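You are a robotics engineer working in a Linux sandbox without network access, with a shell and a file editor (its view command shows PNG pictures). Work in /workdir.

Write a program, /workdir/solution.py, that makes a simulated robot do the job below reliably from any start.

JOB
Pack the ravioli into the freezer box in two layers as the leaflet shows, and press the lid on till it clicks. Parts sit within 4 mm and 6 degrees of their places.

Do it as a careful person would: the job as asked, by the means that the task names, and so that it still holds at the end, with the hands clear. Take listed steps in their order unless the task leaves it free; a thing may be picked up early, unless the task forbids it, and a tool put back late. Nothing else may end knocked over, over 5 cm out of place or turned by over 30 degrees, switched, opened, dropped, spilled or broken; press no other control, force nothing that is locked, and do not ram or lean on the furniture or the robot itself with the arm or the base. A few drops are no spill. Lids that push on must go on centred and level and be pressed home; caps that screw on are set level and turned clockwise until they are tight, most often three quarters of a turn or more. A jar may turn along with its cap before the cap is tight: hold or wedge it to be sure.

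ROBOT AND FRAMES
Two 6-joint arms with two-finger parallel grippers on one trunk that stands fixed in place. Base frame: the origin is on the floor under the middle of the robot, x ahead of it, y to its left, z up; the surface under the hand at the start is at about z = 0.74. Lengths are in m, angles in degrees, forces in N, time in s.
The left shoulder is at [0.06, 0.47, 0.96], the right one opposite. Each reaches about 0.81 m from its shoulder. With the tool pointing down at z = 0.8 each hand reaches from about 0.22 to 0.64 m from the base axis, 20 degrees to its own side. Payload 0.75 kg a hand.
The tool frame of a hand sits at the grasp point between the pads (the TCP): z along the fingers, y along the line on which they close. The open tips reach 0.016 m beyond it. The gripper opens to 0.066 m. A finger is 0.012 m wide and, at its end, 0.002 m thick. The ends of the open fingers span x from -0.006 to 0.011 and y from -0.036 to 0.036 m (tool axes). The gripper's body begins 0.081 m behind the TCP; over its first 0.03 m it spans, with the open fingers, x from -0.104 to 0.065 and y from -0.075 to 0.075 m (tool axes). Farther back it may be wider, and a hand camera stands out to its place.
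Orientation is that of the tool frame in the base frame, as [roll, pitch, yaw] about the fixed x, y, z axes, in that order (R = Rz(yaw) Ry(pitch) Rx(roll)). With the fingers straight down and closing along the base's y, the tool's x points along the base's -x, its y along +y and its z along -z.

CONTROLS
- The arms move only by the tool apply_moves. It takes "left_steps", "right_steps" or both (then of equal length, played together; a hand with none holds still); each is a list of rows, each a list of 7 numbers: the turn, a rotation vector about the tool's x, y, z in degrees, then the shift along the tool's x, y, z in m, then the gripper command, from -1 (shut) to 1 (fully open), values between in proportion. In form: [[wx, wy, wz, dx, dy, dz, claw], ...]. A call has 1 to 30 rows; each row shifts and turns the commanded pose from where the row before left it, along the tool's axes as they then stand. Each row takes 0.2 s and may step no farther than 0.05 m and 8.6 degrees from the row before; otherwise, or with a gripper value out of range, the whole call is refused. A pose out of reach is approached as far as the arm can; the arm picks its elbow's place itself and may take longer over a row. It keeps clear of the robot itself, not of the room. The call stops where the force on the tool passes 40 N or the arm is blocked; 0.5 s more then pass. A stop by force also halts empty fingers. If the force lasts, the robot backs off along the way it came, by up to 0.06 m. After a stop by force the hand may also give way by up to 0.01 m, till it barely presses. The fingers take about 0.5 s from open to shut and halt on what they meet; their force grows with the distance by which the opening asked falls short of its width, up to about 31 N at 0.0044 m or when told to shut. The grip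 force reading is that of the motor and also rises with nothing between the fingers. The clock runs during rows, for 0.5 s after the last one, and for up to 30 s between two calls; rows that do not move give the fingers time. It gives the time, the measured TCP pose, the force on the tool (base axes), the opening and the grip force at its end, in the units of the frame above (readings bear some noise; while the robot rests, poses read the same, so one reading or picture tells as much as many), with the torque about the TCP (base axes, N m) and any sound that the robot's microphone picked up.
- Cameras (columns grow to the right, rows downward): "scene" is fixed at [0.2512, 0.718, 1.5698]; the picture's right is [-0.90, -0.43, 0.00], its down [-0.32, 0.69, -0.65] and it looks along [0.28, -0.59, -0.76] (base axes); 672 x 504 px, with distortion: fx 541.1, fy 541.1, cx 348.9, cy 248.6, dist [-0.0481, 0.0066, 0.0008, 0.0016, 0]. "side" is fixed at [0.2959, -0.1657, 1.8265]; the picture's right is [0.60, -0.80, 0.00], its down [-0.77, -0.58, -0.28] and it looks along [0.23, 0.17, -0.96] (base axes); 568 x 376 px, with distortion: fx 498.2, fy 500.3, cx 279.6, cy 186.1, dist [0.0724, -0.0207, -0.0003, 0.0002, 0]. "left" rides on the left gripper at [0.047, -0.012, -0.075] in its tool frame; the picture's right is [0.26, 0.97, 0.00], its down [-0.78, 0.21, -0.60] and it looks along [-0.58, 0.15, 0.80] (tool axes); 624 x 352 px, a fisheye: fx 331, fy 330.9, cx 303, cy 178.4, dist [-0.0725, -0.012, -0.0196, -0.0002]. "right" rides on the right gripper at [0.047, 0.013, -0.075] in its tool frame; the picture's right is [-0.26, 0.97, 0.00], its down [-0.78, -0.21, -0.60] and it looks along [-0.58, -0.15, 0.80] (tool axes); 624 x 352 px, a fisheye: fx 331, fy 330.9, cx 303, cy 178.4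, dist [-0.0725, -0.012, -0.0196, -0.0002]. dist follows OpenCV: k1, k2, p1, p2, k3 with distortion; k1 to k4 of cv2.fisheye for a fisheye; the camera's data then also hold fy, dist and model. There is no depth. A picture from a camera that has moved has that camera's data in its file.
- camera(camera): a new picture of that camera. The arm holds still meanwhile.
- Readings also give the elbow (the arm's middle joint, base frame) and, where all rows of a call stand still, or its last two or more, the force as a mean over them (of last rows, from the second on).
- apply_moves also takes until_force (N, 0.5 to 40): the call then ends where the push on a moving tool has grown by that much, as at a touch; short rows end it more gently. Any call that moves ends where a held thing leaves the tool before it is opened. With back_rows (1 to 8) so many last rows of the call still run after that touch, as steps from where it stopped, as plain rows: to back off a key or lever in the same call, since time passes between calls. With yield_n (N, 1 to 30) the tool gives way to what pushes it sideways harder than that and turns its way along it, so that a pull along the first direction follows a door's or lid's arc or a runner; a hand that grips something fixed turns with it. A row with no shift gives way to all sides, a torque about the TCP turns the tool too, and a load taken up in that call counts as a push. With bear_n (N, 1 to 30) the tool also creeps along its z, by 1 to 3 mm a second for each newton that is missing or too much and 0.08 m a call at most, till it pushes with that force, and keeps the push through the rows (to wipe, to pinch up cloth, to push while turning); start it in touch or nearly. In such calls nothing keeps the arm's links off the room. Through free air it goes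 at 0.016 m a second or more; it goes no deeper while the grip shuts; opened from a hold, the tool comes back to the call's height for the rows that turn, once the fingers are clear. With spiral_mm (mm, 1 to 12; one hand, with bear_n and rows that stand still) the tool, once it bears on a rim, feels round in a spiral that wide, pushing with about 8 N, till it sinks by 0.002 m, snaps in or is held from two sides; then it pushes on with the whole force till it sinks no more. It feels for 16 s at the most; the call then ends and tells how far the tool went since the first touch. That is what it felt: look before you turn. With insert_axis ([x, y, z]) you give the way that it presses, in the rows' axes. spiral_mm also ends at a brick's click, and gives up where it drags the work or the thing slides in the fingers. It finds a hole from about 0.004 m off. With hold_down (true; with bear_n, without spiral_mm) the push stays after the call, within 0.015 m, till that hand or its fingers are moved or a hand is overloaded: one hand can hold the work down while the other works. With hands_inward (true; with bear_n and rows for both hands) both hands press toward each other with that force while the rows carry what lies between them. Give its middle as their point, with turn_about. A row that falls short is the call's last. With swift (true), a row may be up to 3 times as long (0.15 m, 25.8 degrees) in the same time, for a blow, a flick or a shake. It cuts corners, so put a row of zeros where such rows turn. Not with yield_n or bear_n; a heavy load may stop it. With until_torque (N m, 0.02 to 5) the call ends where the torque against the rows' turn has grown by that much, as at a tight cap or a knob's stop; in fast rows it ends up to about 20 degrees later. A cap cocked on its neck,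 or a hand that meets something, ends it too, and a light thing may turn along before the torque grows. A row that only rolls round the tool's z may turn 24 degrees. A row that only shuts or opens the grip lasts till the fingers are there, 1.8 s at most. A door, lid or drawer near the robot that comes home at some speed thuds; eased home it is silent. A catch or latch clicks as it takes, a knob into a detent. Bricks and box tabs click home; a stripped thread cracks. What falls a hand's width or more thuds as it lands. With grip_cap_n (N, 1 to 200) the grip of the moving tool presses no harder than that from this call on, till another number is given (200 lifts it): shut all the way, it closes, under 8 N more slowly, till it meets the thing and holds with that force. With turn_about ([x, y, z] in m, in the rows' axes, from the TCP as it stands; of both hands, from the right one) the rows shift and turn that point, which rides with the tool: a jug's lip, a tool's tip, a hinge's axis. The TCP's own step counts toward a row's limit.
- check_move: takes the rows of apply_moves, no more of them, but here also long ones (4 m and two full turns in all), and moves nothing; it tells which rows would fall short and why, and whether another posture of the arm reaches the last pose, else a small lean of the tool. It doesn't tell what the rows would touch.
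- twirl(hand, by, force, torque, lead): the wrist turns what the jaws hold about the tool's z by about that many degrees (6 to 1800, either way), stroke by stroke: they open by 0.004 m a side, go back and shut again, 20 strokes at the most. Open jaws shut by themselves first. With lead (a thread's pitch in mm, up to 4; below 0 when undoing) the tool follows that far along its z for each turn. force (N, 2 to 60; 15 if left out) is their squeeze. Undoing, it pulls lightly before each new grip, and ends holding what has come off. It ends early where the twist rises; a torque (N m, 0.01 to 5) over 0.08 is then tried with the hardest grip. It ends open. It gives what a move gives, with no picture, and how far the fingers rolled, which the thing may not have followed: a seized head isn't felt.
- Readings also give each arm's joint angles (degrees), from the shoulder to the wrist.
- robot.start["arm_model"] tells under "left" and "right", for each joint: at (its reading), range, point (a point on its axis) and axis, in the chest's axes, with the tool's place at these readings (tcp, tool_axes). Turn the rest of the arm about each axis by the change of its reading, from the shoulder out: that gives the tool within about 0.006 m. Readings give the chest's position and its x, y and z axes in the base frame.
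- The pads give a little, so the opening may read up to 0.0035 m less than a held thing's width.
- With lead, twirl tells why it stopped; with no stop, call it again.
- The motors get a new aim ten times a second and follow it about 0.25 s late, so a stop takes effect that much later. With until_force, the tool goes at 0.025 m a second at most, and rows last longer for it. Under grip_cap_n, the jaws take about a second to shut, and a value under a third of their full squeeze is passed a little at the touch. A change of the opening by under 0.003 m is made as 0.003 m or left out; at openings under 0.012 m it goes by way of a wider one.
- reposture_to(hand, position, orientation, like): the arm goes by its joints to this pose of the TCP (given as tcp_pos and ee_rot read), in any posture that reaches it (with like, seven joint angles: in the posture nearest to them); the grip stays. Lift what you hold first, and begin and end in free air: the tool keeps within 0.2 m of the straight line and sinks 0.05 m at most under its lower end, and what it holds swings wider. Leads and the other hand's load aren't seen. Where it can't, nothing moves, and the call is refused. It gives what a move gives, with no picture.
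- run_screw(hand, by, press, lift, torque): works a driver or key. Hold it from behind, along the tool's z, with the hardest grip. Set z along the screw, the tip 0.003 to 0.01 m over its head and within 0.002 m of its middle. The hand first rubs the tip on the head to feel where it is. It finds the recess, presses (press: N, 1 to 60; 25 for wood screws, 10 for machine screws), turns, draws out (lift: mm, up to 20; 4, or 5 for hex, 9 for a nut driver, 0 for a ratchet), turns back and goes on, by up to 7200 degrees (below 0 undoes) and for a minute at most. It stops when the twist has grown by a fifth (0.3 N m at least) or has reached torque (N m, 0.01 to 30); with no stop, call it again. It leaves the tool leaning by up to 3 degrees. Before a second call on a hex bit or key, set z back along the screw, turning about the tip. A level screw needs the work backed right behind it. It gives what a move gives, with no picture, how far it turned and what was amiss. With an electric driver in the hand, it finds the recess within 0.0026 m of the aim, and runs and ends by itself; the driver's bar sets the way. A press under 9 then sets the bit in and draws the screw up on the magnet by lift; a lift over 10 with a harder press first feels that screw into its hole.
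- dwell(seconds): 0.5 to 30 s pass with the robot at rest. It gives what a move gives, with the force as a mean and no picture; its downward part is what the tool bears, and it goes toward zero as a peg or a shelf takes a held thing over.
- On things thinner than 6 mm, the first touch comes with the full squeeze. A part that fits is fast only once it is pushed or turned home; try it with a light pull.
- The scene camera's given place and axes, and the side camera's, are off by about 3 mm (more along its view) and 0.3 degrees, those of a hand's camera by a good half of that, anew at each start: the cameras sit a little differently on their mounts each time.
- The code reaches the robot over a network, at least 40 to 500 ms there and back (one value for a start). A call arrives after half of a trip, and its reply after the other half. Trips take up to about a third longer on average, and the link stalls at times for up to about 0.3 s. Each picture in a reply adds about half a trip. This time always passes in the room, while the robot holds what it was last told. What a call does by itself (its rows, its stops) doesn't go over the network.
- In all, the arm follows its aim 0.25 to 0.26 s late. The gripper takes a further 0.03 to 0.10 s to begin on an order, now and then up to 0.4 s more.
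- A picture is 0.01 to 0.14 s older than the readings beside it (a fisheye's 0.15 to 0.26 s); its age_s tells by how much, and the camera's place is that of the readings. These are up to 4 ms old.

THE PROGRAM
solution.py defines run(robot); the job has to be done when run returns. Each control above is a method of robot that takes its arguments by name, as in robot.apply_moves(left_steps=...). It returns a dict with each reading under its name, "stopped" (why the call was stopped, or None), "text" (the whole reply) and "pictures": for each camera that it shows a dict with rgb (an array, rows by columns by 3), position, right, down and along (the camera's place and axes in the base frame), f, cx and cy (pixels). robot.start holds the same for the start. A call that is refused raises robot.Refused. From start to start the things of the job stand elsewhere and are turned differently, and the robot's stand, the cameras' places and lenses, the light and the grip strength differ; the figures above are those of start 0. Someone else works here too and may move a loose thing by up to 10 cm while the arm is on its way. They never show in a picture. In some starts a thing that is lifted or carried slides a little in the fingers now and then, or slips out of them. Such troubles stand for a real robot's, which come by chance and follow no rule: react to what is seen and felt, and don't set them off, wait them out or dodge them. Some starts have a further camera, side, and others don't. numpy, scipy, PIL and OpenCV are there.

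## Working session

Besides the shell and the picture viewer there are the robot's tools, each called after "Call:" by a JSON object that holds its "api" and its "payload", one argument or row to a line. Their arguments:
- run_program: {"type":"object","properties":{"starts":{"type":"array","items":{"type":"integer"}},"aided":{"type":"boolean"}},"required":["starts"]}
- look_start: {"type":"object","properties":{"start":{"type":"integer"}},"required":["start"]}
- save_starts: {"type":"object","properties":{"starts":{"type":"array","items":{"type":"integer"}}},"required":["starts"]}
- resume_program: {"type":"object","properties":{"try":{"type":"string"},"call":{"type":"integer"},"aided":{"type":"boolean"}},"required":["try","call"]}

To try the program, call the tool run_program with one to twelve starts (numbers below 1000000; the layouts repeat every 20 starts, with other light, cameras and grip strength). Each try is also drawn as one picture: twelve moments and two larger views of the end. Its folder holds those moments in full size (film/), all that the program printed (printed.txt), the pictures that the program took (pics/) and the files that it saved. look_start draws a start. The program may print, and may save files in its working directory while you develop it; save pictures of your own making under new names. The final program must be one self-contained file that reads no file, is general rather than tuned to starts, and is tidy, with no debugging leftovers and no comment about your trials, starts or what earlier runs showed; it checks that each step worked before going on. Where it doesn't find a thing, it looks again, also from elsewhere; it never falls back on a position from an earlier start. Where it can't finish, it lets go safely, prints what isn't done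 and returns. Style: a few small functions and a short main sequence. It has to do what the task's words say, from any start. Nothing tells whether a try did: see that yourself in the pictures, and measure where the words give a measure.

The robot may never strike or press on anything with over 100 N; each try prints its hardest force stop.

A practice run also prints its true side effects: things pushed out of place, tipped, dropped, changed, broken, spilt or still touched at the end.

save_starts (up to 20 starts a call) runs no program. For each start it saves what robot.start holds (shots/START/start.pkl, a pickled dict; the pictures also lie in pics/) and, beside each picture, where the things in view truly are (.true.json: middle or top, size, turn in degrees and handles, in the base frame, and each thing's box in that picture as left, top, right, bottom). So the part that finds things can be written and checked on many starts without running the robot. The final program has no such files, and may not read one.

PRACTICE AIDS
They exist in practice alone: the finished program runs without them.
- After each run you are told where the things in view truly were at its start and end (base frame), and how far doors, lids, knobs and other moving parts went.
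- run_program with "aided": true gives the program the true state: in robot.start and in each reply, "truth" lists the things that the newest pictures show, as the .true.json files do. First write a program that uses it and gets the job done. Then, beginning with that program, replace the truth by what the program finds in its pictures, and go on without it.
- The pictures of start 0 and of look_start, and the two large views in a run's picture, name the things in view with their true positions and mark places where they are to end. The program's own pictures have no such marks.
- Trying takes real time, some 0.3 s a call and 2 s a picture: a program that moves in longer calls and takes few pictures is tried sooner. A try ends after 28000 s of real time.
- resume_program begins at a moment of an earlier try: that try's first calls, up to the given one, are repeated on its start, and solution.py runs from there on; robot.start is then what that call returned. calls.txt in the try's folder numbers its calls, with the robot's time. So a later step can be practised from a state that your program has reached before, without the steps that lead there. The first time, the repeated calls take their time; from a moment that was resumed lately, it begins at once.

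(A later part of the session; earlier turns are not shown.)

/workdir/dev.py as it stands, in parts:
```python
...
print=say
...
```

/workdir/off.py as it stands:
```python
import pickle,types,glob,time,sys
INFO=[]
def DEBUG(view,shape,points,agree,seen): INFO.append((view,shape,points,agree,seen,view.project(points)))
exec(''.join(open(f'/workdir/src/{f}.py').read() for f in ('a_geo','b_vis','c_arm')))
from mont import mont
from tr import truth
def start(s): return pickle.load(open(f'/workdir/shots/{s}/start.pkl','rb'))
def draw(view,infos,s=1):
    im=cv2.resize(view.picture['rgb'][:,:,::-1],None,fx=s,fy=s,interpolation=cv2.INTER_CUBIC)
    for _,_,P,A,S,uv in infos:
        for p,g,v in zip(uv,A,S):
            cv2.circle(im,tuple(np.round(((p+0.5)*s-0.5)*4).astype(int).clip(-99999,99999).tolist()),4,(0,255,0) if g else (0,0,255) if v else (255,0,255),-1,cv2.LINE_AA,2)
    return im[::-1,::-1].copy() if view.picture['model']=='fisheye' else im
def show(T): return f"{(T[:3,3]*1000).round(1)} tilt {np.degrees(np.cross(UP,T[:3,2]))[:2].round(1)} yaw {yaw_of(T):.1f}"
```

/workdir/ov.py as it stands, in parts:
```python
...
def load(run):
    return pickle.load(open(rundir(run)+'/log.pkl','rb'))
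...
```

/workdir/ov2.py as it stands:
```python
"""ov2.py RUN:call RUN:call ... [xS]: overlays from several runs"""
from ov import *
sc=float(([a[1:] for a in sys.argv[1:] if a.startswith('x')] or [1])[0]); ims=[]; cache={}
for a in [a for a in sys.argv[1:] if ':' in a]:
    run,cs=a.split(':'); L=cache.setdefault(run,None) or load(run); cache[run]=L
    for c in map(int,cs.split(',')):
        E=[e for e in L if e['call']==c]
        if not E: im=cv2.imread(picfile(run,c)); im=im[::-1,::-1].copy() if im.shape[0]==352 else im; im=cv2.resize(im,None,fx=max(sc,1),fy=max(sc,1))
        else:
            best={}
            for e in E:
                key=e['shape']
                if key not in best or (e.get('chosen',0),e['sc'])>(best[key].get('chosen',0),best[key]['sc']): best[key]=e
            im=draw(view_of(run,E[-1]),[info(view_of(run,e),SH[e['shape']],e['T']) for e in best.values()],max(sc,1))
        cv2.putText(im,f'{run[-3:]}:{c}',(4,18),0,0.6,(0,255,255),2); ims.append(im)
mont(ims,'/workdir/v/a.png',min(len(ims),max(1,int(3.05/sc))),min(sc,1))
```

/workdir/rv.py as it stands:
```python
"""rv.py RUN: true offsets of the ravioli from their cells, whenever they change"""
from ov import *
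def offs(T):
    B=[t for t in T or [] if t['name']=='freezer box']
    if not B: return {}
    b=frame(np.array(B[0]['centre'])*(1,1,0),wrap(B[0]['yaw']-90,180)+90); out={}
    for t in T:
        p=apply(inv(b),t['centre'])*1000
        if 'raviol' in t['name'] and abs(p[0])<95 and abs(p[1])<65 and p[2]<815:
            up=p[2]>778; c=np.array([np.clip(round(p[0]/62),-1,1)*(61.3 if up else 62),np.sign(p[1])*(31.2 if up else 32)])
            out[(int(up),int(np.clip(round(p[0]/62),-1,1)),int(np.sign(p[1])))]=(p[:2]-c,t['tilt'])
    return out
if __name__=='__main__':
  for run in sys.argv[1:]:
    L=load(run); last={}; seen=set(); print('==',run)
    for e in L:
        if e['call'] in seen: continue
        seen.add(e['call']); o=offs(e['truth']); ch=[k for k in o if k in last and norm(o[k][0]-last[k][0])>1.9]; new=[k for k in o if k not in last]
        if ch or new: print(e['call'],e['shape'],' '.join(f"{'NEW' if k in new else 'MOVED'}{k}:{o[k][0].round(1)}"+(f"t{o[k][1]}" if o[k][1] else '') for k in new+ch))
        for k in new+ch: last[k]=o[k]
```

```bash
cd /workdir && n=$(grep -n "out of reach" runs/017_start109/dev.txt | head -1 | cut -d: -f1); sed -n "$((n-24)),$((n+2))p" runs/017_start109/dev.txt | cut -c1-200; echo; grep -h -B3 "divider is not where" runs/017_start*/dev.txt | grep "divider" | cut -c1-220; echo; grep -h "misfit.*divider" runs/017_start*/dev.txt | awk '{print}' | grep -v "^misfit.*\[ *-\?[0-9][0-9][0-9]" | cut -c1-100 | head -50
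```

```text
      mv#82 r to [ 539.8 -324.3  837.1] hd 0.1 lean -0.0 roll -0.1 off [0.5 0.9 0.7] r[0.2 0.  0.1] F[0.5, 0.7, -2.6] st 0.00
   grip#83 right 0.0660 {} -> w 0.0661 F 0.0 at [ 540.3 -323.3  838.3] hd 0.2 lean -0.0 roll 0.1
   spot#84 box  [ 551.8 -292.6  751.4] t[ 0.1 -0. ] y89.6 [0.47, 0.59, 0.6, 0.28, 0.42, 0.25, 0.29, 0.51, 0.3, 0.2] inn[-2.   0.1 -0.1] TRUE [ 553 -296  779] y-91 t0 E[ 0.1  0.1 -0.4  0.7  0.6 -2.2]
   spot#84 short divider  [ 554.  -324.   755.4] t[-0.  0.] y-0.1 [0.89] inn[-0.  -0.3 -0. ] TRUE [ 554 -327  767] y180 t0
misfit short divider [-2.5  0.3  0. ] t[ 0.1 -0. ] y-179.8
== short divider call 84 clock 135.4
   INBOX long divider [-0.  1. 15.] tilt 0
   INBOX short divider [31.   1.5 15. ] tilt 0
      mv#85 r to [364.   26.  897.8] hd 58.5 lean -0.0 roll 0.0 off [-0.6 -6.5 -6.8] r[-0.6 -0.7 -0.4] F[-4.5, -5.2, -0.1] st 1.29
   spot#86 short divider  [392.3  80.7 752. ] t[-0. -0.] y90.0 [1.0] inn[-7.9 -3.1 -0.1] TRUE [395  78 763] y-90 t0
misfit short divider [ 161.9 -341.3   -3.9] t[ 0.1 -0. ] y-89.7
      mv#88 r to [392.3  62.7 818. ] hd -90.0 lean -15.0 roll 0.0 off [ 1.1 -2.7  0. ] r[-0.2  0.  -0.1] F[1.1, 0.7, 2.3] st 0.78
   spot#89 short divider  [391.5  80.9 752.1] t[-0.  0.] y90.0 [0.9] inn[-1.4  0.3  0. ] TRUE [395  78 763] y-90 t0
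      mv#90 r to [391.5  62.9 781.1] hd -90.0 lean -15.0 roll 0.0 off [ 0.6  0.6 -0.4] r[-0.3  0.  -0.1] F[0.1, 1.3, 2.2] st 0.71
   spot#91 short divider  [391.6  81.1 752. ] t[-0.   0.1] y89.9 [0.49, 0.5, 0.51, 0.45, 0.35, 0.26, 0.21] inn[-0.1  0.2 -0.1] TRUE [395  78 763] y-90 t0
      mv#92 r to [391.6  63.1 763. ] hd -90.1 lean -15.0 roll 0.0 off [-0.5 -0.2  0.3] r[-0.2 -0.1  0.2] F[1.6, 1.4, 1.6] st 0.70
   grip#93 right 0.0000 {'grip_cap_n': 31} -> w 0.0022 F 33.3 at [393.7  61.7 760.5] hd -90.2 lean -14.9 roll -0.1
      mv#94 r to [393.7  61.7 790.5] hd -90.2 lean -14.9 roll -0.1 off [-0.2  0.3 -0.3] r[-0.3  0.2  0. ] F[1.9, 1.3, -3.6] st 0.73
   hand#95 short divider sc 0.56 d[ 0.1 -0.2 -0.1] r[ 0.  0. -0.]
   hand#95 short divider sc 0.58 d[-0.2 -0.2 -1.3] r[ 0.1  1.3 -0.1]
      mv#97 r to [ 592.5 -262.1  833.8] hd -180.4 lean -14.9 roll 0.0 off [-3.7  3.6 -0.9] r[ 1.1  0.2 -0. ] F[0.3, 1.0, 1.6] st 0.83
   hand#98 short divider sc 0.40 d[-0.   0.1  0. ] r[ 0.  0. -0.]
   hand#98 short divider sc 0.39 d[-0.4  0.   0.2] r[ 0.   0.2 -0. ]
   spot#98 box  [ 551.5 -292.6  751.4] t[ 0.1 -0.1] y89.7 [0.7, 0.65, 0.68, 0.2, 0.35, 0.47, 0.23, 0.4, 0.33, 0.22] inn[-0.3 -0.   0.2] TRUE [ 553 -296  779] y-90 t0 E[ 0.1  0.  -0.3  0.8  0.5 -2.3]
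the box is out of reach
      mv#99 r to [ 587.7 -257.9  855. ] hd -180.4 lean -14.6 roll -1.2 off [ 1.1  0.4 -0.6] r[-0.   0.4  0.1] F[0.5, 0.9, -2.0] st 0.83
      mv#100 l to [418.4 347.3 959. ] hd -18.9 lean -0.0 roll 0.0 off [-0.7  1.3  2.9] r[-0.  -0.4 -0.4] F[3.2, -0.5, 0.4] st 0.00

   spot#107 short divider NOT SEEN [ 543.2 -268.4  755.6] t[0. 0.] y-0.2 [0.51, 0.5, 0.5] inn[ 1.4  0.  -0.1] TRUE [ 541 -258  767] y-180 t0
the short divider is not where it was
   spot#60 long divider NOT SEEN [ 494.9 -386.8  755.4] t[0. 0.] y90.6 [0.41, 0.41, 0.4] inn[ 0.7  0.  -0.1] TRUE [295 -95 763] y-90 t0
the long divider is not where it was
   spot#122 short divider NOT SEEN [ 596.6 -208.4  755.3] t[0. 0.] y-0.6 [0.39, 0.39, 0.41, 0.33, 0.35] inn[ 1.4 -0.7 -0.1] TRUE [ 594 -214  767] y179 t0
the short divider is not where it was
   spot#109 short divider NOT SEEN [ 555.7 -223.4  755.4] t[0. 0.] y-2.4 [0.52, 0.52, 0.51, 0.38, 0.48] inn[-2.3  0.7 -0. ] TRUE [ 568 -229  767] y178 t0
the short divider is not where it was

misfit long divider [ 0.8  0.  -0.1] t[0. 0.] y-0.1
misfit short divider [1.4 1.  0.1] t[ 0.1 -0. ] y179.9
misfit short divider [-0.9  0.4 -0. ] t[0. 0.] y179.4
misfit long divider [-2.3 -0.7 -0. ] t[-0.1  0.1] y-0.4
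misfit short divider [-0.6  0.3  0. ] t[ 0.1 -0. ] y179.8
misfit short divider [-2.1 -0.9 -0. ] t[-0.  0.] y-179.6
misfit long divider [-1.9 -2.1 -0. ] t[-0.1  0.1] y-0.1
misfit long divider [-2.1  0.1 -0. ] t[-0.  0.] y-0.1
misfit short divider [-0.2  0.5  0. ] t[0.1 0. ] y180.0
misfit short divider [ 0.4 -0.5 -0.1] t[0.1 0. ] y179.5
misfit long divider [-1.2  0.4 -0. ] t[-0.   0.1] y0.1
misfit short divider [ 0.7 -0.9  0. ] t[0.2 0. ] y179.9
misfit short divider [-1.8  1.2 -0.1] t[0.2 0. ] y-0.2
misfit long divider [-0.5  1.  -0. ] t[-0.  0.] y-0.3
misfit long divider [-2.  -0.8 -0. ] t[-0.1  0.1] y0.1
misfit short divider [-0.2  0.7  0.1] t[0.2 0. ] y179.9
misfit short divider [ 0.1  1.  -0.1] t[0.2 0. ] y179.1
misfit long divider [-1.1 -1.3 -0. ] t[-0.  0.] y0.0
misfit short divider [-2.5  0.3  0. ] t[ 0.1 -0. ] y-179.8
misfit long divider [-2.  -1.2 -0. ] t[-0.1  0. ] y-0.5
misfit short divider [-0.5  0.4  0. ] t[0.1 0. ] y179.6
misfit short divider [-0.1  0.8  0. ] t[0. 0.] y179.8
misfit long divider [-0.4 -0.2 -0. ] t[-0. -0.] y-0.3
misfit short divider [ 0.6  1.1 -0. ] t[ 0.1 -0. ] y179.4
misfit short divider [ 1.5 -1.   0. ] t[0. 0.] y180.0
```

```bash
cd /workdir && for d in runs/016_start*; do grep -h "mv#" $d/dev.txt | grep -B0 "roll -\?0\.[01] off" | tail -3 | head -1 | cut -c1-170; done; python3 ov2.py 017_start104:421 017_start106:378 017_start118:433,436 x1.3
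```

```text
--
      mv#49 r to [ 504.1 -394.6  814.4] hd 89.0 lean -0.8 roll 0.0 off [ 2.5 -0.6  1.4] r[ 0.1 -0.2 -0.1] F[-4.6, -0.4, -0.2] st 0.00
      mv#50 r to [ 505.7 -397.8  813.4] hd -269.0 lean -0.5 roll -0.0 off [ 0.5 -0.2  0.9] r[-0.1 -0.3  0. ] F[-4.1, -0.7, 0.6] st 0.00
--
--
--
--
--
      mv#39 r to [ 443.3 -592.1  753.6] hd 0.9 lean -0.0 roll 0.0 off [-0.1 -0.6  1. ] r[-0.   0.1  0.4] F[-2.7, 0.0, 0.7] st 0.00
--
      mv#48 r to [ 500.  -335.6  813.4] hd -269.7 lean -0.3 roll -0.1 off [-0.7 -1.8  0.5] r[-0.1 -0.2 -0.2] F[-4.4, -0.5, -0.4] st 0.00
      mv#46 r to [ 548.1 -288.7  814.8] hd 89.3 lean -0.3 roll 0.0 off [ 1.8 -0.4  0.7] r[ 0.  -0.3 -0.1] F[-6.0, -2.6, -1.0] st 0.00
```

View /workdir/v/a.png

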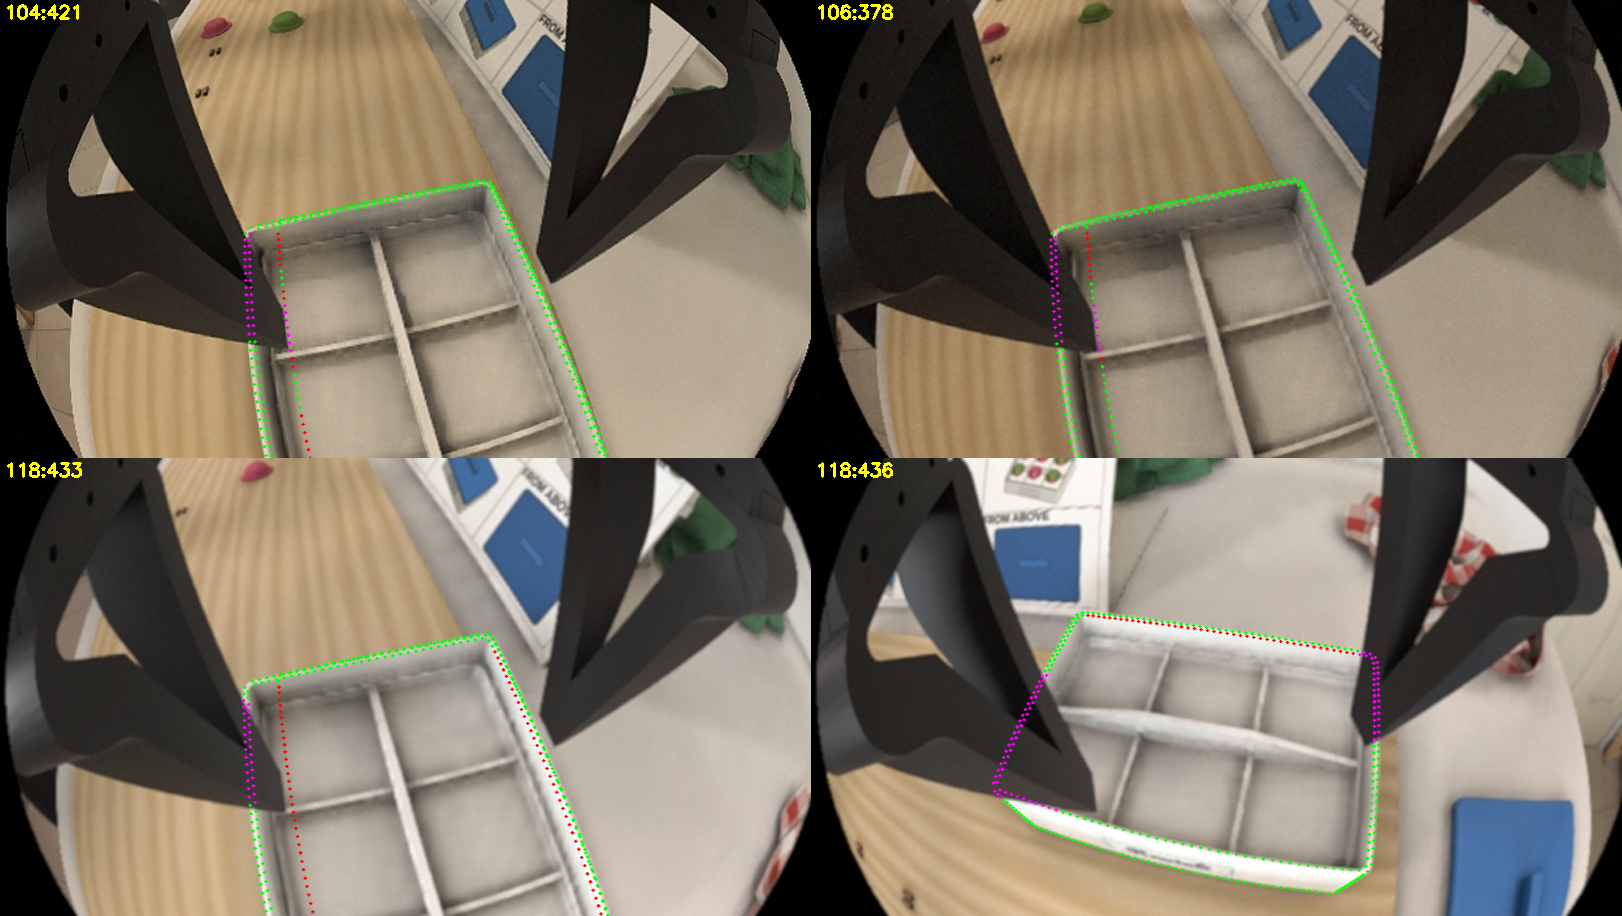

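```bash
cd /workdir && cat > t31.py <<'E'
from ov import *
L=load('017_start118')
for c in (433,436,440):
    e=[e for e in L if e['call']==c][0]; print(c,[(t['name'],(np.array(t['centre'])*1000).round().astype(int).tolist()) for t in e['truth']])
print(e['truth'][0])
E
python3 t31.py; cat runs/017_start118/printed.txt | tail -30; ls runs/017_start118 | grep -v "^p0"
```

```text
433 [('freezer box', [558, -262, 779]), ('long divider', [558, -261, 767]), ('short divider', [559, -230, 767]), ('short divider', [556, -293, 767]), ('box shelf', [558, -261, 791]), ('orange raviolo', [592, -264, 765]), ('orange raviolo', [591, -325, 765]), ('orange raviolo', [527, -260, 765]), ('orange raviolo', [595, -199, 765]), ('orange raviolo', [530, -197, 765]), ('orange raviolo', [527, -323, 765]), ('green raviolo', [521, 314, 761]), ('pink raviolo', [494, 220, 761]), ('green raviolo', [620, 309, 761]), ('green raviolo', [346, 201, 761]), ('pink raviolo', [418, 478, 761])]
436 [('freezer box', [558, -262, 779]), ('long divider', [558, -261, 767]), ('short divider', [559, -230, 767]), ('short divider', [556, -293, 767]), ('box shelf', [558, -261, 791]), ('orange raviolo', [592, -264, 765]), ('orange raviolo', [591, -325, 765]), ('orange raviolo', [527, -260, 765]), ('orange raviolo', [595, -199, 765]), ('orange raviolo', [530, -197, 765]), ('orange raviolo', [527, -323, 765]), ('green raviolo', [521, 314, 761]), ('pink raviolo', [494, 220, 761]), ('green raviolo', [620, 309, 761]), ('green raviolo', [346, 201, 761]), ('pink raviolo', [418, 478, 761])]
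440 [('freezer box', [558, -262, 779]), ('long divider', [558, -261, 767]), ('short divider', [559, -230, 767]), ('short divider', [556, -293, 767]), ('box shelf', [558, -261, 791]), ('orange raviolo', [592, -264, 765]), ('orange raviolo', [591, -325, 765]), ('orange raviolo', [527, -260, 765]), ('orange raviolo', [595, -199, 765]), ('orange raviolo', [530, -197, 765]), ('orange raviolo', [527, -323, 765]), ('green raviolo', [521, 314, 761]), ('pink raviolo', [494, 220, 761]), ('green raviolo', [620, 309, 761]), ('green raviolo', [346, 201, 761]), ('pink raviolo', [418, 478, 761])]
{'name': 'freezer box', 'centre': [0.558, -0.262, 0.779], 'size': [0.192, 0.132, 0.054], 'yaw': -93.0, 'tilt': 0, 'foot_top_z': [0.752, 0.806]}
[109] the short divider is not where it was
[344] the orange raviolo is off its place
[414] the shelf does not go down
[433] the shelf is off its place
[461] the shelf does not go down
[480] the shelf is off its place
[508] the shelf does not go down
[524] the shelf does not go down
[540] the shelf does not go down
[556] the shelf does not go down
[567] Not done: shelf, green raviolo, green raviolo, pink raviolo, pink raviolo, green raviolo, green raviolo, lid
[567] END clock 1235.1
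calls.txt
dev.txt
film
film.png
log.pkl
pics
printed.txt
solution.py
```

```bash
cd /workdir && python3 rv.py 017_start110 017_start101 017_start106 | cut -c1-260
```

```text
== 017_start110
177 box NEW(0, -1, -1):[-0.5  1.9]
221 box NEW(0, -1, 1):[-0.1 -1.1]
264 box NEW(0, 0, -1):[1.1 0. ]
311 box NEW(0, 0, 1):[1.8 1.1] MOVED(0, -1, -1):[2.  0.9] MOVED(0, 0, -1):[ 3.2 -0.9] MOVED(0, -1, 1):[ 1.9 -1.1]
351 box NEW(0, 1, -1):[1.6 0.1]
394 box NEW(0, 1, 1):[-1.6  1.1]
420 box MOVED(0, -1, 1):[0.4 1.9]
== 017_start101
157 box NEW(0, -1, -1):[-1.  1.]
198 box NEW(0, -1, 1):[0. 0.]
241 box NEW(0, 0, -1):[-1.  1.]
287 box NEW(0, 0, 1):[0. 1.]
334 box NEW(0, 1, -1):[-0.  0.]
378 box NEW(0, 1, 1):[-0.  1.]
424 box MOVED(0, -1, -1):[-3.4 -0.1] MOVED(0, 1, 1):[-2.6  1. ] MOVED(0, 0, -1):[-3.5  0.9] MOVED(0, 0, 1):[-2.6  1. ] MOVED(0, -1, 1):[-3.6 -0.1]
== 017_start106
152 box NEW(0, -1, -1):[ 0.1 -1.2]
191 box NEW(0, -1, 1):[-0.7 -1.2]
232 box NEW(0, 0, -1):[-1.2 -2.1]
271 box NEW(0, 0, 1):[-1.6 -1. ]
314 box NEW(0, 1, -1):[0.7 1.2]
353 box NEW(0, 1, 1):[1.4 0.4]
```

```bash
cd /workdir && n=$(grep -n "spot#311" runs/017_start110/dev.txt | head -1 | cut -d: -f1); sed -n "$((n-18)),$((n+3))p" runs/017_start110/dev.txt | cut -c1-210; python3 - <<'E'
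from ov import *
L=load('017_start110'); done=set()
for e in L:
    if 295<=e['call']<=315 and e['call'] not in done:
        done.add(e['call']); print(e['call'],[(t['name'][:5],(np.array(t['centre'])*1000).round().astype(int).tolist(),t['yaw']) for t in e['truth'] if t['centre'][1]<-0.1 and ('freezer box'==t['name'] or 'rav' in t['name'])])
E
```

```text
      mv#297 r to [449.  -16.4 759.3] hd -79.0 lean -17.0 roll 0.0 off [ 1.3  1.1 -0.2] r[ 0.1 -0.2  0.4] F[-3.3, -3.1, 1.0] st 0.26
      mv#298 r to [449.  -16.4 759.3] hd -79.0 lean -17.0 roll 0.0 off [-0.8 -0.6 -0.6] r[0.1 0.1 0.1] F[6.0, 6.2, -1.3] st 0.26
   grip#299 right 0.0000 {'grip_cap_n': 3} -> w 0.0314 F 3.7 at [447.9 -17.3 759. ] hd -79.3 lean -17.1 roll 0.1
      mv#300 r to [447.9 -17.3 789. ] hd -79.3 lean -17.1 roll 0.1 off [ 0.4  0.1 -2.7] r[-0.5  0.1  0.4] F[0.6, 0.7, -3.0] st 0.23
   hand#301 orange raviolo sc 0.57 d[-0.6 -0.2 -0. ] r[ 0. -0.  0.]
   hand#301 orange raviolo sc 0.62 d[-0.7 -0.4  0.4] r[ 0.1 -1.1  0. ]
      mv#302 r to [ 564.3 -237.6  821.2] hd -30.6 lean -17.0 roll 0.0 off [-2.9  0.   1.7] r[ 0.8  0.1 -0.6] F[-6.4, -2.6, 0.4] st 1.16
   hand#303 orange raviolo sc 0.80 d[ 0.3 -0.  -0.1] r[ 0. -0. -0.]
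   hand#303 orange raviolo sc 0.80 d[ 0.4 -0.1 -0.1] r[ 0.  -1.3 -0. ]
   spot#303 box  [ 596. -238.  752.] t[0. 0.] y89.4 [0.58, 0.58, 0.58, 0.12, 0.46, 0.47, 0.19, 0.25, 0.42, 0.14] inn[-0.8  0.2  0.1] TRUE [ 593 -243  779] y-92 t0 E[-0.  -0.3  0.4  1.3 -1.9 -0.6]
      mv#304 r to [ 564.4 -237.7  786.6] hd -30.6 lean -17.0 roll 0.0 off [0.9 0.5 1.3] r[-0.1 -0.6  0.2] F[-4.7, -0.8, 0.7] st 1.10
      mv#305 r to [ 564.4 -237.7  766.6] hd -30.6 lean -17.0 roll 0.0 off [-2.4  1.7 -0.9] r[0.2 0.6 0.1] F[-8.2, -3.3, 3.0] st 1.08
      mv#306 r to [ 564.4 -237.7  766.6] hd -30.6 lean -17.0 roll 0.0 off [-1.1  1.1 -1.5] r[0.  0.2 0.2] F[7.4, 4.4, 1.8] st 1.08
      mv#307 r to [ 564.4 -237.7  766.6] hd -30.6 lean -17.0 roll 0.0 off [-0.9 -0.  -1.7] r[-0.4  0.1 -0.2] F[2.3, 1.1, -1.8] st 1.08
at [-0.1  0.9  1.8] t[-0.   0.4] y-92.2
   grip#308 right 0.0384 {} -> w 0.0381 F 0.1 at [ 563.2 -237.3  764.8] hd -30.8 lean -16.9 roll -0.4
      mv#309 r to [ 563.2 -237.3  829.8] hd -30.8 lean -16.9 roll -0.4 off [-1.7 -3.1 -0.9] r[0.5 0.1 0.2] F[9.2, 2.8, -1.3] st 1.18
   grip#310 right 0.0660 {} -> w 0.0659 F 0.0 at [ 561.5 -240.4  828.9] hd -30.6 lean -17.2 roll -0.0
   spot#311 box  [ 593.9 -241.5  752. ] t[0. 0.] y88.8 [0.21, 0.63, 0.64, 0.41, 0.55, 0.25, 0.38, 0.4, 0.38, 0.07] inn[-2.1 -3.5  0.1] TRUE [ 591 -247  779] y-92 t0 E[-0.  -0.3  0.4  1.3 -1.9 -0.6]
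   spot#311 orange raviolo  [ 562.  -239.4  755.8] t[0. 0.] y-2.6 [1.0] inn[-1.  -1.7 -0.4] TRUE [ 558 -244  765] y-167 t0
misfit orange raviolo [ 1.5 -0.  -0.2] t[-0.  0.] y-91.4
== orange raviolo call 311 clock 528.5
295 [('freez', [593, -243, 779], -92.0), ('orang', [621, -306, 765], -92.0), ('orang', [625, -243, 765], -56.0), ('orang', [560, -304, 765], 122.0)]
301 [('freez', [593, -243, 779], -92.0), ('orang', [621, -306, 765], -92.0), ('orang', [625, -243, 765], -56.0), ('orang', [560, -304, 765], 122.0)]
303 [('freez', [593, -243, 779], -92.0), ('orang', [558, -242, 825], -167.0), ('orang', [621, -306, 765], -92.0), ('orang', [625, -243, 765], -56.0), ('orang', [560, -304, 765], 122.0)]
311 [('freez', [591, -247, 779], -92.0), ('orang', [558, -244, 765], -167.0), ('orang', [620, -308, 765], -92.0), ('orang', [624, -245, 765], -55.0), ('orang', [558, -306, 765], 122.0)]
314 [('freez', [591, -247, 779], -92.0), ('orang', [558, -244, 765], -167.0), ('orang', [620, -308, 765], -92.0), ('orang', [624, -245, 765], -55.0), ('orang', [558, -306, 765], 122.0)]
```

```bash
cd /workdir && n=$(grep -n "spot#424" runs/017_start101/dev.txt | head -1 | cut -d: -f1); sed -n "$((n-22)),$((n+3))p" runs/017_start101/dev.txt | cut -c1-210; grep -h "misfit orange" runs/017_start*/dev.txt | grep -v "\[ *-\?[0-9][0-9][0-9]\.\|-\?[0-9][0-9][0-9]\.[0-9]* .*\] t" | python3 -c "
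import sys,re,numpy as np
A=np.array([[float(x) for x in re.findall(r'-?\d+\.\d*',l.split(']')[0])] for l in sys.stdin]); A=A[np.hypot(A[:,0],A[:,1])<10]; r=np.hypot(A[:,0],A[:,1]); print(len(A),np.sort(r).round(1))"
```

```text
the shelf is off its place
      mv#405 l to [412.8 339.6 959. ] hd -20.3 lean -0.0 roll 0.0 off [ 0.7 -0.5 -1.4] r[-0.2  0.3 -0.2] F[-3.1, 0.8, -1.7] st 0.00
      mv#406 r to [ 466.3 -321.8  905. ] hd 20.0 lean -0.0 roll 0.0 off [-1.4 -1.5 -2.1] r[ 0.1 -0.2  0.3] F[4.8, 1.7, -1.1] st 0.00
   spot#407 box  [ 533.6 -297.5  752.1] t[ 0. -0.] y90.0 [0.79, 0.79, 0.79, 0.64, 0.59, 0.52, 0.51, 0.38, 0.38, 0.26] inn[ 0.4 -0.1  0.2] TRUE [ 534 -291  791] y-90 t0 E[ 0.4  0.1 -0.6 -3.1  1.1  2.9]
      mv#408 r to [ 470.6 -304.4  923.9] hd 22.0 lean -0.0 roll 0.0 off [ 1.3 -1.5  0.6] r[-0.4 -0.1 -0.4] F[-4.2, -1.5, -0.1] st 0.00
   spot#409 shelf  [ 521.4 -268.5  778.1] t[ 0. -0.] y-0.0 [0.55, 0.55, 0.57, 0.54, 0.37, 0.65, 0.54, 0.52, 0.51, 0.56] inn[-12.3  10.3  -0. ] TRUE [ 534 -291  791] y-90 t0 E[ 0.5  0.1 -0.6 -3.1  1.1  2.9]
misfit shelf [29.1 12.2 -0. ] t[0. 0.] y-90.0
      mv#410 r to [ 521.4 -268.5  844.1] hd -0.0 lean -0.0 roll 0.0 off [-1.2 -0.4 -0.5] r[ 0.3  0.1 -0.1] F[1.1, 1.2, 1.8] st 0.00
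   spot#411 shelf  [ 522.9 -268.2  778.2] t[ 0. -0.] y-0.2 [0.71, 0.71, 0.71, 0.55, 0.39, 0.38, 0.32, 0.14] inn[1.4 0.2 0.4] TRUE [ 534 -291  791] y-90 t0 E[ 0.5  0.2 -0.6 -3.1  1.   2.9]
      mv#412 r to [ 522.9 -268.2  807.2] hd -0.2 lean -0.0 roll 0.0 off [-0.8 -0.3 -0.3] r[-0.2  0.   0.1] F[0.8, 0.7, 0.4] st 0.00
   spot#413 shelf  [ 529.4 -268.   778.3] t[ 0. -0.] y-0.5 [0.35, 0.63, 0.57, 0.3, 0.18, 0.19, 0.33, 0.32, 0.16, 0.16] inn[6.5 0.1 0.3] TRUE [ 534 -291  791] y-90 t0 E[ 0.5  0.2 -0.6 -3.1  1.   2.9]
      mv#414 r to [ 529.4 -268.   789.3] hd -0.5 lean -0.0 roll 0.0 off [3.7 4.7 7.5] r[ 0.5 -0.7 -0.2] F[-7.6, -1.9, 10.2] st 0.00
      mv#415 r to [ 529.4 -268.   789.3] hd -0.5 lean -0.0 roll 0.0 off [4.5 4.1 7.2] r[ 0.3 -1.4  0.2] F[1.5, 2.7, 16.0] st 0.00
      mv#416 r to [ 529.4 -268.   789.3] hd -0.5 lean -0.0 roll 0.0 off [3.3 2.3 6.9] r[ 0.2 -0.9  1.3] F[4.1, 2.4, 17.8] st 0.00
      mv#417 r to [ 529.4 -268.   789.3] hd -0.5 lean -0.0 roll 0.0 off [3.  2.3 6.9] r[ 0.3 -0.8  1.1] F[1.4, 1.5, 19.2] st 0.00
   grip#418 right 0.0000 {'grip_cap_n': 31} -> w 0.0 F 16.6 at [ 536.  -276.9  796.2] hd -2.4 lean 0.5 roll 0.3
the shelf was not gripped
   grip#419 right 0.0050 {} -> w 0.0076 F 2.7 at [ 535.8 -274.4  795.8] hd -2.5 lean 0.7 roll 0.6
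      mv#420 r to [ 535.8 -274.4  854.6] hd -2.5 lean 0.7 roll 0.6 off [ -9.4  -0.4 -20.7] r[-1.2  3.   0.7] F[1.1, 0.8, -2.8] st 0.00
   grip#421 right 0.0660 {} -> w 0.066 F 0.0 at [ 526.8 -274.6  836.7] hd -1.9 lean -1.9 roll -0.5
      mv#422 l to [412.8 339.6 959. ] hd -20.3 lean -0.0 roll 0.0 off [-0.4  0.6  0.4] r[0.2 0.  0.3] F[4.8, -0.9, 0.4] st 0.00
      mv#423 r to [ 466.5 -322.   905. ] hd 20.0 lean -0.0 roll 0.0 off [-2.   1.1 -0.9] r[ 0.3 -0.2  0.2] F[4.5, 1.8, -1.2] st 0.00
   spot#424 box  [ 545.8 -288.3  752. ] t[ 0. -0.] y88.9 [0.73, 0.73, 0.73, 0.6, 0.43, 0.46, 0.27, 0.51, 0.24, 0.23] inn[12.4  9.5  0. ] TRUE [ 545 -281  779] y89 t0 E[ 0.4  0.2 -0.6 -3.1  1.1  2.9]
      mv#425 r to [ 466.9 -294.9  923.8] hd 23.3 lean -0.0 roll 0.0 off [ 1.8 -0.6 -0.3] r[-0.6  0.2  0.1] F[-5.0, -2.7, -0.3] st 0.00
   spot#426 shelf NOT SEEN [ 529.4 -268.   778. ] t[0. 0.] y-0.5 [0.49, 0.48, 0.53, 0.19, 0.26, 0.37, 0.55, 0.15, 0.45, 0.28] inn[5.9 9.4 0.1] TRUE [ 544 -281  791] y-91 t0 E[ 0.4  0.2 -0.6 -3.1  1.1  2.9]
      mv#427 r to [ 499.6 -343.   950.8] hd 68.3 lean -0.0 roll 0.0 off [-1.4 -0.3 -1.3] r[ 0.4  0.3 -0. ] F[-4.2, -1.9, -1.3] st 0.00
46 [0.1 0.2 0.2 0.2 0.4 0.5 0.5 0.5 0.5 0.5 0.6 0.7 0.7 0.8 0.9 0.9 0.9 0.9
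 1.  1.  1.1 1.1 1.1 1.2 1.2 1.2 1.2 1.3 1.5 1.5 1.7 1.8 1.9 1.9 2.  2.
 2.  2.2 2.2 2.3 2.4 2.5 2.5 2.5 2.8 3.7]
```

```bash
cd /workdir && cat > t32.py <<'E'
"""mean world motion of ravioli vs box+dividers between pictures"""
from ov import *
for run in sys.argv[1:]:
    L=load(run); done=set(); last=None
    for e in L:
        if e['call'] in done or not e['truth']: continue
        done.add(e['call']); T=e['truth']; B=[t for t in T if t['name']=='freezer box']
        if not B: continue
        b=np.array(B[0]['centre'])*1000
        cur=[(t['name'],np.array(t['centre'])*1000) for t in T if norm(np.array(t['centre'])[:2]*1000-b[:2])<85 and t['centre'][2]<0.8]
        if last is not None:
            d={}
            for n,p in cur:
                c=[q for m,q in last[1] if m==n and norm(q-p)<22]
                if c: d.setdefault('rav' if 'rav' in n else 'box' if 'shelf' not in n else 'shelf',[]).append((p-min(c,key=lambda q:norm(q-p)))[:2])
            if 'rav' in d and 'box' in d and (norm(np.mean(d['box'],0))>0.9 or norm(np.mean(d['rav'],0))>0.9): print(run[-3:],last[0],e['call'],e['shape'][:8],{k:(np.mean(v,0).round(1).tolist(),len(v)) for k,v in d.items()})
        last=(e['call'],cur)
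E
python3 t32.py 017_start100 017_start101 017_start103 017_start104 017_start106 017_start110 017_start118 | cut -c1-170
```

```text
100 242 249 box {'box': ([0.0, 1.2], 4), 'rav': ([0.0, 1.0], 2)}
100 281 289 box {'box': ([-0.5, -3.2], 4), 'rav': ([-1.0, -2.0], 3)}
100 327 335 box {'box': ([1.8, 0.0], 4), 'rav': ([1.0, -0.5], 4)}
100 400 408 box {'box': ([-1.0, -0.5], 4), 'rav': ([-0.2, 0.2], 5)}
100 428 442 box {'box': ([0.0, -1.5], 4), 'rav': ([0.0, -1.7], 6)}
100 451 456 shelf {'box': ([1.2, 0.0], 4), 'rav': ([0.8, -0.2], 6)}
100 460 474 shelf {'box': ([-5.5, -2.5], 4), 'rav': ([-8.8, -4.8], 6)}
100 478 491 shelf {'box': ([-3.0, -0.5], 4), 'rav': ([-3.3, -0.5], 6)}
100 495 506 shelf {'box': ([0.5, -2.5], 4), 'rav': ([1.2, -2.7], 6)}
100 510 521 box {'box': ([-0.5, -1.0], 4), 'rav': ([0.0, -0.5], 6)}
100 543 555 shelf {'box': ([3.2, 1.8], 4), 'rav': ([3.3, 1.5], 6)}
100 559 572 shelf {'box': ([4.2, 0.8], 4), 'rav': ([4.5, 0.7], 6)}
101 191 198 box {'box': ([-1.2, 0.0], 4), 'rav': ([0.0, 0.0], 1)}
101 234 241 box {'box': ([0.5, 1.8], 4), 'rav': ([0.0, 1.5], 2)}
101 327 334 box {'box': ([-1.8, -0.2], 4), 'rav': ([-1.8, -0.5], 4)}
101 393 404 box {'box': ([-3.5, -2.2], 4), 'rav': ([-3.2, -2.5], 6)}
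101 413 424 box {'box': ([11.8, 9.5], 4), 'shelf': ([10.0, 10.0], 1), 'rav': ([11.7, 7.5], 6)}
103 188 195 box {'box': ([-1.0, 0.0], 4), 'rav': ([0.0, 0.0], 1)}
103 231 237 box {'box': ([1.0, 3.0], 4), 'rav': ([0.5, 2.0], 2)}
103 355 362 box {'box': ([-1.0, -0.5], 4), 'rav': ([-0.6, -0.8], 5)}
103 376 388 box {'box': ([-3.0, -3.0], 4), 'rav': ([-2.5, -2.7], 6)}
103 397 408 box {'box': ([10.5, 11.8], 4), 'shelf': ([9.0, 12.0], 1), 'rav': ([10.0, 10.2], 6)}
104 239 245 box {'box': ([1.2, 3.5], 4), 'rav': ([1.5, 3.0], 2)}
104 411 421 box {'box': ([-2.2, -2.8], 4), 'rav': ([-2.3, -2.8], 6)}
104 440 452 box {'box': ([-1.8, -3.5], 4), 'rav': ([-1.7, -3.3], 6)}
104 461 472 box {'box': ([10.0, 6.8], 4), 'shelf': ([10.0, 9.0], 1), 'rav': ([9.7, 5.7], 6)}
106 184 191 box {'box': ([0.5, 0.8], 4), 'rav': ([0.0, 1.0], 1)}
106 308 314 box {'box': ([1.0, -0.8], 4), 'rav': ([0.5, -0.8], 4)}
106 367 378 box {'box': ([-1.0, -3.0], 4), 'rav': ([-0.7, -3.3], 6)}
110 213 221 box {'box': ([-1.0, 0.5], 4), 'rav': ([-1.0, 0.0], 1)}
110 303 311 box {'box': ([-1.5, -3.8], 4), 'rav': ([-1.3, -2.0], 3)}
110 345 351 box {'box': ([-0.8, 1.2], 4), 'rav': ([-0.2, 0.2], 4)}
110 410 420 box {'box': ([-3.0, -1.8], 4), 'rav': ([-3.7, -1.8], 6)}
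118 201 207 box {'box': ([-1.5, 0.8], 4), 'rav': ([0.0, 1.0], 1)}
118 336 344 box {'box': ([2.0, 0.0], 4), 'rav': ([1.0, 0.0], 4)}
118 406 418 shelf {'box': ([-10.2, -2.0], 4), 'rav': ([-7.7, -1.3], 6)}
118 445 449 shelf {'box': ([8.0, 0.0], 4), 'rav': ([7.8, 0.0], 6)}
118 469 480 box {'box': ([-1.5, 0.8], 4), 'rav': ([-1.7, 1.2], 6)}
118 492 496 shelf {'box': ([9.0, 0.0], 4), 'rav': ([7.3, -0.2], 6)}
118 500 512 shelf {'box': ([4.8, 1.8], 4), 'rav': ([4.8, 1.8], 6)}
118 516 528 shelf {'box': ([-0.2, -1.8], 4), 'rav': ([-2.5, -3.5], 6)}
118 532 544 shelf {'box': ([2.5, 0.8], 4), 'rav': ([2.2, 0.2], 6)}
```

```bash
cd /workdir && for a in 104:239:245 103:231:237 100:281:289 101:234:241 101:327:334 118:336:344; do IFS=: read s lo hi <<< "$a"; echo "== $a"; n=$(grep -n "spot#$lo " runs/017_start$s/dev.txt | head -1 | cut -d: -f1); m=$(grep -n "spot#$hi " runs/017_start$s/dev.txt | tail -1 | cut -d: -f1); sed -n "$n,$((m+1))p" runs/017_start$s/dev.txt | sed 's/\[0\.[0-9]*, 0[^]]*\]//; s/ E\[.*//; s/ *mv#/mv#/; s/ lean.*off/ off/' | cut -c1-150; done
```

```text
== 104:239:245
   spot#239 box  [ 544.4 -345.9  751.8] t[0. 0.] y91.5  inn[0.6 0.1 0.4] TRUE [ 543 -345  779] y-89 t0
mv#240 r to [ 577.6 -345.7  785.9] hd -198.5 off [ 0.6 -1.9 -0.5] r[ 0.1 -0.1 -0.3] F[1.1, -0.6, 1.9] st 0.44
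mv#241 r to [ 577.5 -345.7  765.9] hd -198.5 off [0.  0.5 0.6] r[-0.2 -0.1  0.1] F[0.4, -0.6, 1.5] st 0.44
at [ 0.5 -0.1  4.2] t[0.1 0.1] y-61.3
   grip#242 right 0.0386 {} -> w 0.0384 F 0.1 at [ 577.5 -345.   765.6] hd -198.5 lean -17.0 roll -0.0
mv#243 r to [ 577.5 -345.   830.6] hd -198.5 off [1.3 0.5 0.9] r[-0.2 -0.1 -0.1] F[0.3, -0.3, -2.9] st 0.44
   grip#244 right 0.0660 {} -> w 0.066 F 0.1 at [ 578.9 -344.1  832.7] hd -198.3 lean -17.2 roll 0.0
   spot#245 box  [ 545.5 -342.6  751.9] t[0.  0.1] y91.3  inn[1.3 3.4 0.3] TRUE [ 544 -341  779] y-89 t0
   spot#245 orange raviolo  [ 577.4 -341.8  755.6] t[-0. -0.] y30.3 [0.99] inn[ 0.8  2.9 -0.4] TRUE [ 576 -341  765] y57 t0
misfit orange raviolo [ 0.   0.1 -0.2] t[-0.1  0. ] y-61.0
== 103:231:237
   spot#231 box  [ 540.1 -444.1  752. ] t[0. 0.] y88.7  inn[0.3 0.1 0.3] TRUE [ 534 -444  779] y89 t0
mv#232 r to [ 571.8 -445.2  786.8] hd -206.3 off [ 0.7 -0.3  0.2] r[ 0.1  0.  -0.2] F[0.5, -0.7, 0.9] st 0.54
mv#233 r to [ 571.8 -445.1  766.8] hd -206.3 off [ 0.4 -0.3 -0.3] r[-0.1 -0.3  0.2] F st 0.54
at [-0.3 -0.4  3.2] t[-0.2  0. ] y-88.7
   grip#234 right 0.0388 {} -> w 0.0388 F 0.2 at [ 572.1 -445.9  765.4] hd -206.3 lean -17.2 roll 0.0
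mv#235 r to [ 572.1 -445.9  830.4] hd -206.3 off [-0.1  0.7  1.5] r[ 0.2 -0.  -0.2] F st 0.54
   grip#236 right 0.0660 {} -> w 0.0661 F 0.1 at [ 572.5 -445.1  832.5] hd -206.3 lean -17.1 roll -0.1
   spot#237 box  [ 541.2 -441.6  752.1] t[0. 0.] y88.8  inn[1.1 2.6 0.1] TRUE [ 535 -441  779] y89 t0
   spot#237 orange raviolo  [ 572.5 -443.2  755.8] t[-0. -0.] y-0.1 [0.99] inn[-0.3  2.1 -0.5] TRUE [ 566 -443  765] y87 t0
misfit orange raviolo [-0.9  0.7 -0.3] t[-0.  0.] y-88.8
== 100:281:289
   spot#281 box  [ 610.9 -287.3  751.8] t[0.1 0. ] y89.7  inn[0.3 1.  0.2] TRUE [ 602 -289  779] y-90 t0
mv#282 r to [ 579.6 -287.4  787.3] hd -30.3 off [2.1 0.9 1.3] r[ 0.1 -0.8 -0.2] F[2.5, -0.2, 0.9] st 1.10
mv#283 r to [ 579.6 -287.4  767.3] hd -30.3 off [-2.4 -0.2 -1.1] r[-0.2  0.7  0. ] F[-5.0, -1.1, 2.4] st 1.09
mv#284 r to [ 579.6 -287.4  767.3] hd -30.3 off [-2.5 -0.2 -1.4] r[-0.2  0.5  0. ] F[10.3, 2.5, 0.0] st 1.09
mv#285 r to [ 579.6 -287.4  767.3] hd -30.3 off [ 0.3  1.3 -1.5] r[ 0.2 -0.3 -0. ] F[5.2, 1.4, -1.2] st 1.09
at [ 1.3 -0.3  2.1] t[-0.5 -0.1] y-13.7
   grip#286 right 0.0385 {} -> w 0.0385 F 0.1 at [ 580.5 -285.2  766.6] hd -30.3 lean -16.9 roll 0.6
mv#287 r to [ 580.5 -285.2  831.6] hd -30.3 off [-6.2 -2.4 -1.1] r[-0.2  0.9  0.2] F[0.5, -1.0, -1.8] st 1.19
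   grip#288 right 0.0660 {} -> w 0.0661 F 0.1 at [ 574.2 -288.   831. ] hd -30.1 lean -17.6 roll -0.0
   spot#289 box  [ 610.8 -287.3  751.9] t[0.1 0. ] y89.7  inn[-0.5 -1.1 -0. ] TRUE [ 601 -292  779] y-90 t0
   spot#289 orange raviolo  [ 578.6 -287.6  755.6] t[0. 0.] y75.6 [1.0] inn[-0.6 -1.9 -0.5] TRUE [ 569 -290  765] y-79 t0
misfit orange raviolo [-0.5  0.2 -0.3] t[-0.   0.1] y-14.1
== 101:234:241
   spot#234 box  [ 539.  -297.6  752.4] t[0.1 0. ] y89.4  inn[-0.3  0.6  0.6] TRUE [ 538 -289  779] y90 t0
mv#235 r to [ 570.6 -298.3  786.9] hd -190.6 off [4.1 0.2 1.2] r[ 0.2 -0.4 -0.4] F[-3.3, -1.2, 0.4] st 0.55
mv#236 r to [ 570.6 -298.3  766.9] hd -190.6 off [-2.1  0.1 -0.8] r[0.  0.2 0.1] F[0.7, -0.3, 1.2] st 0.55
mv#237 r to [ 570.6 -298.3  766.9] hd -190.6 off [1.  0.  0.6] r[-0.3  0.1  0.2] F[-4.5, -2.1, 1.0] st 0.55
at [-0.  -1.   4.1] t[0.2 0.3] y-134.0
   grip#238 right 0.0392 {} -> w 0.0392 F 0.0 at [ 571.  -298.7  767.4] hd -190.4 lean -16.7 roll 0.4
mv#239 r to [ 571.  -298.7  832.4] hd -190.4 off [-0.5  0.2 -0.8] r[ 0.2 -0.1 -0.4] F st 0.55
   grip#240 right 0.0660 {} -> w 0.066 F 0.1 at [ 570.  -298.3  832.5] hd -191.0 lean -16.6 roll 0.1
   spot#241 box  [ 538.7 -295.3  752.4] t[0.1 0.1] y89.3  inn[-0.2  2.4  0.3] TRUE [ 539 -287  779] y90 t0
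   spot#241 orange raviolo  [ 570.8 -296.6  756.2] t[-0. -0.] y-44.9 [1.0] inn[-1.3  1.4 -0.3] TRUE [ 570 -288  765] y-68 t0
misfit orange raviolo [-0.9 -0.2 -0.2] t[-0.1  0.1] y-134.2
== 101:327:334
   spot#327 box  [ 538.7 -294.8  752.6] t[0.1 0.1] y89.4  inn[0.  0.7 0.3] TRUE [ 539 -288  779] y90 t0
mv#328 r to [ 570.7 -234.7  788.3] hd -126.6 off [ 1.4 -0.1  1.5] r[-0.  -0.4 -0. ] F st 0.57
mv#329 r to [ 570.7 -234.6  768.3] hd -126.6 off [-0.8  1.1  0.8] r[ 0.2  0.3 -0.1] F[-0.7, -1.2, 3.6] st 0.57
mv#330 r to [ 570.7 -234.6  768.3] hd -126.6 off [ 0.6  0.9 -0.5] r[ 0.2 -0.1 -0.2] F st 0.57
at [ 0.9 -0.6  3.2] t[-0.4 -0.6] y-75.5
   grip#331 right 0.0384 {} -> w 0.0364 F 0.0 at [ 571.8 -234.1  768. ] hd -126.7 lean -17.3 roll 0.1
mv#332 r to [ 571.8 -234.1  833. ] hd -126.7 off [-0.9 -0.8 -0.2] r[-0.3  0.3 -0. ] F[-0.4, -0.3, -2.3] st 0.57
   grip#333 right 0.0660 {} -> w 0.066 F 0.1 at [ 571.6 -234.3  834.8] hd -126.7 lean -17.2 roll 0.1
   spot#334 box  [ 536.  -295.4  752.6] t[0.  0.1] y89.9  inn[-2.8 -0.7  0.2] TRUE [ 536 -288  779] y90 t0
   spot#334 orange raviolo  [ 569.2 -233.5  756.3] t[ 0. -0.] y13.8 [1.0] inn[-2.9 -1.3 -0.5] TRUE [ 568 -226  765] y132 t0
misfit orange raviolo [-0.1 -1.2 -0.3] t[-0.1  0. ] y-76.1
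== 118:336:344
   spot#336 box  [ 558.  -255.4  752. ] t[-0.  0.] y87.2  inn[ 0.7 -0.1  0.3] TRUE [ 566 -259  779] y-93 t0
mv#337 r to [ 594.1 -194.3  789. ] hd -128.8 off [-2.2 -0.5 -1.7] r[-0.3  0.2  0.2] F[-1.3, -0.9, 2.2] st 0.75
mv#338 r to [ 594.1 -194.3  769. ] hd -128.8 off [1.  1.3 1.3] r[-0.  -0.1 -0.1] F[-2.8, -1.3, 1.7] st 0.75
mv#339 r to [ 594.1 -194.3  769. ] hd -128.8 off [-1.   0.5 -3.5] r[0.1 0.1 0.2] F[6.2, 1.9, -0.6] st 0.75
mv#340 r to [ 594.1 -194.3  769. ] hd -128.8 off [-0.4  0.5 -0.1] r[-0.   0.2  0.1] F[1.1, 0.3, -3.3] st 0.75
at [0.5 0.5 3.5] t[ 0.1 -0.2] y-81.4
   grip#341 right 0.0382 {} -> w 0.0382 F 0.1 at [ 594.9 -193.6  770.9] hd -128.8 lean -17.0 roll -0.0
mv#342 r to [ 594.9 -193.6  835.9] hd -128.8 off [-0.4 -1.9 -1.2] r[ 0. -0. -0.] F st 0.75
   grip#343 right 0.0660 {} -> w 0.066 F 0.1 at [ 595.1 -195.6  835.6] hd -128.8 lean -17.2 roll 0.0
   spot#344 box  [ 558.  -255.4  752. ] t[-0.  0.] y87.1  inn[ 0.3 -0.2 -0.1] TRUE [ 568 -259  779] y-93 t0
   spot#344 orange raviolo  [ 595.3 -194.   755.6] t[ 0. -0.] y6.1 [0.99] inn[ 2.7  0.4 -0.6] TRUE [ 603 -198  765] y-174 t0
misfit orange raviolo [ 1.1 -2.2 -0.3] t[-0. -0.] y-81.0
```

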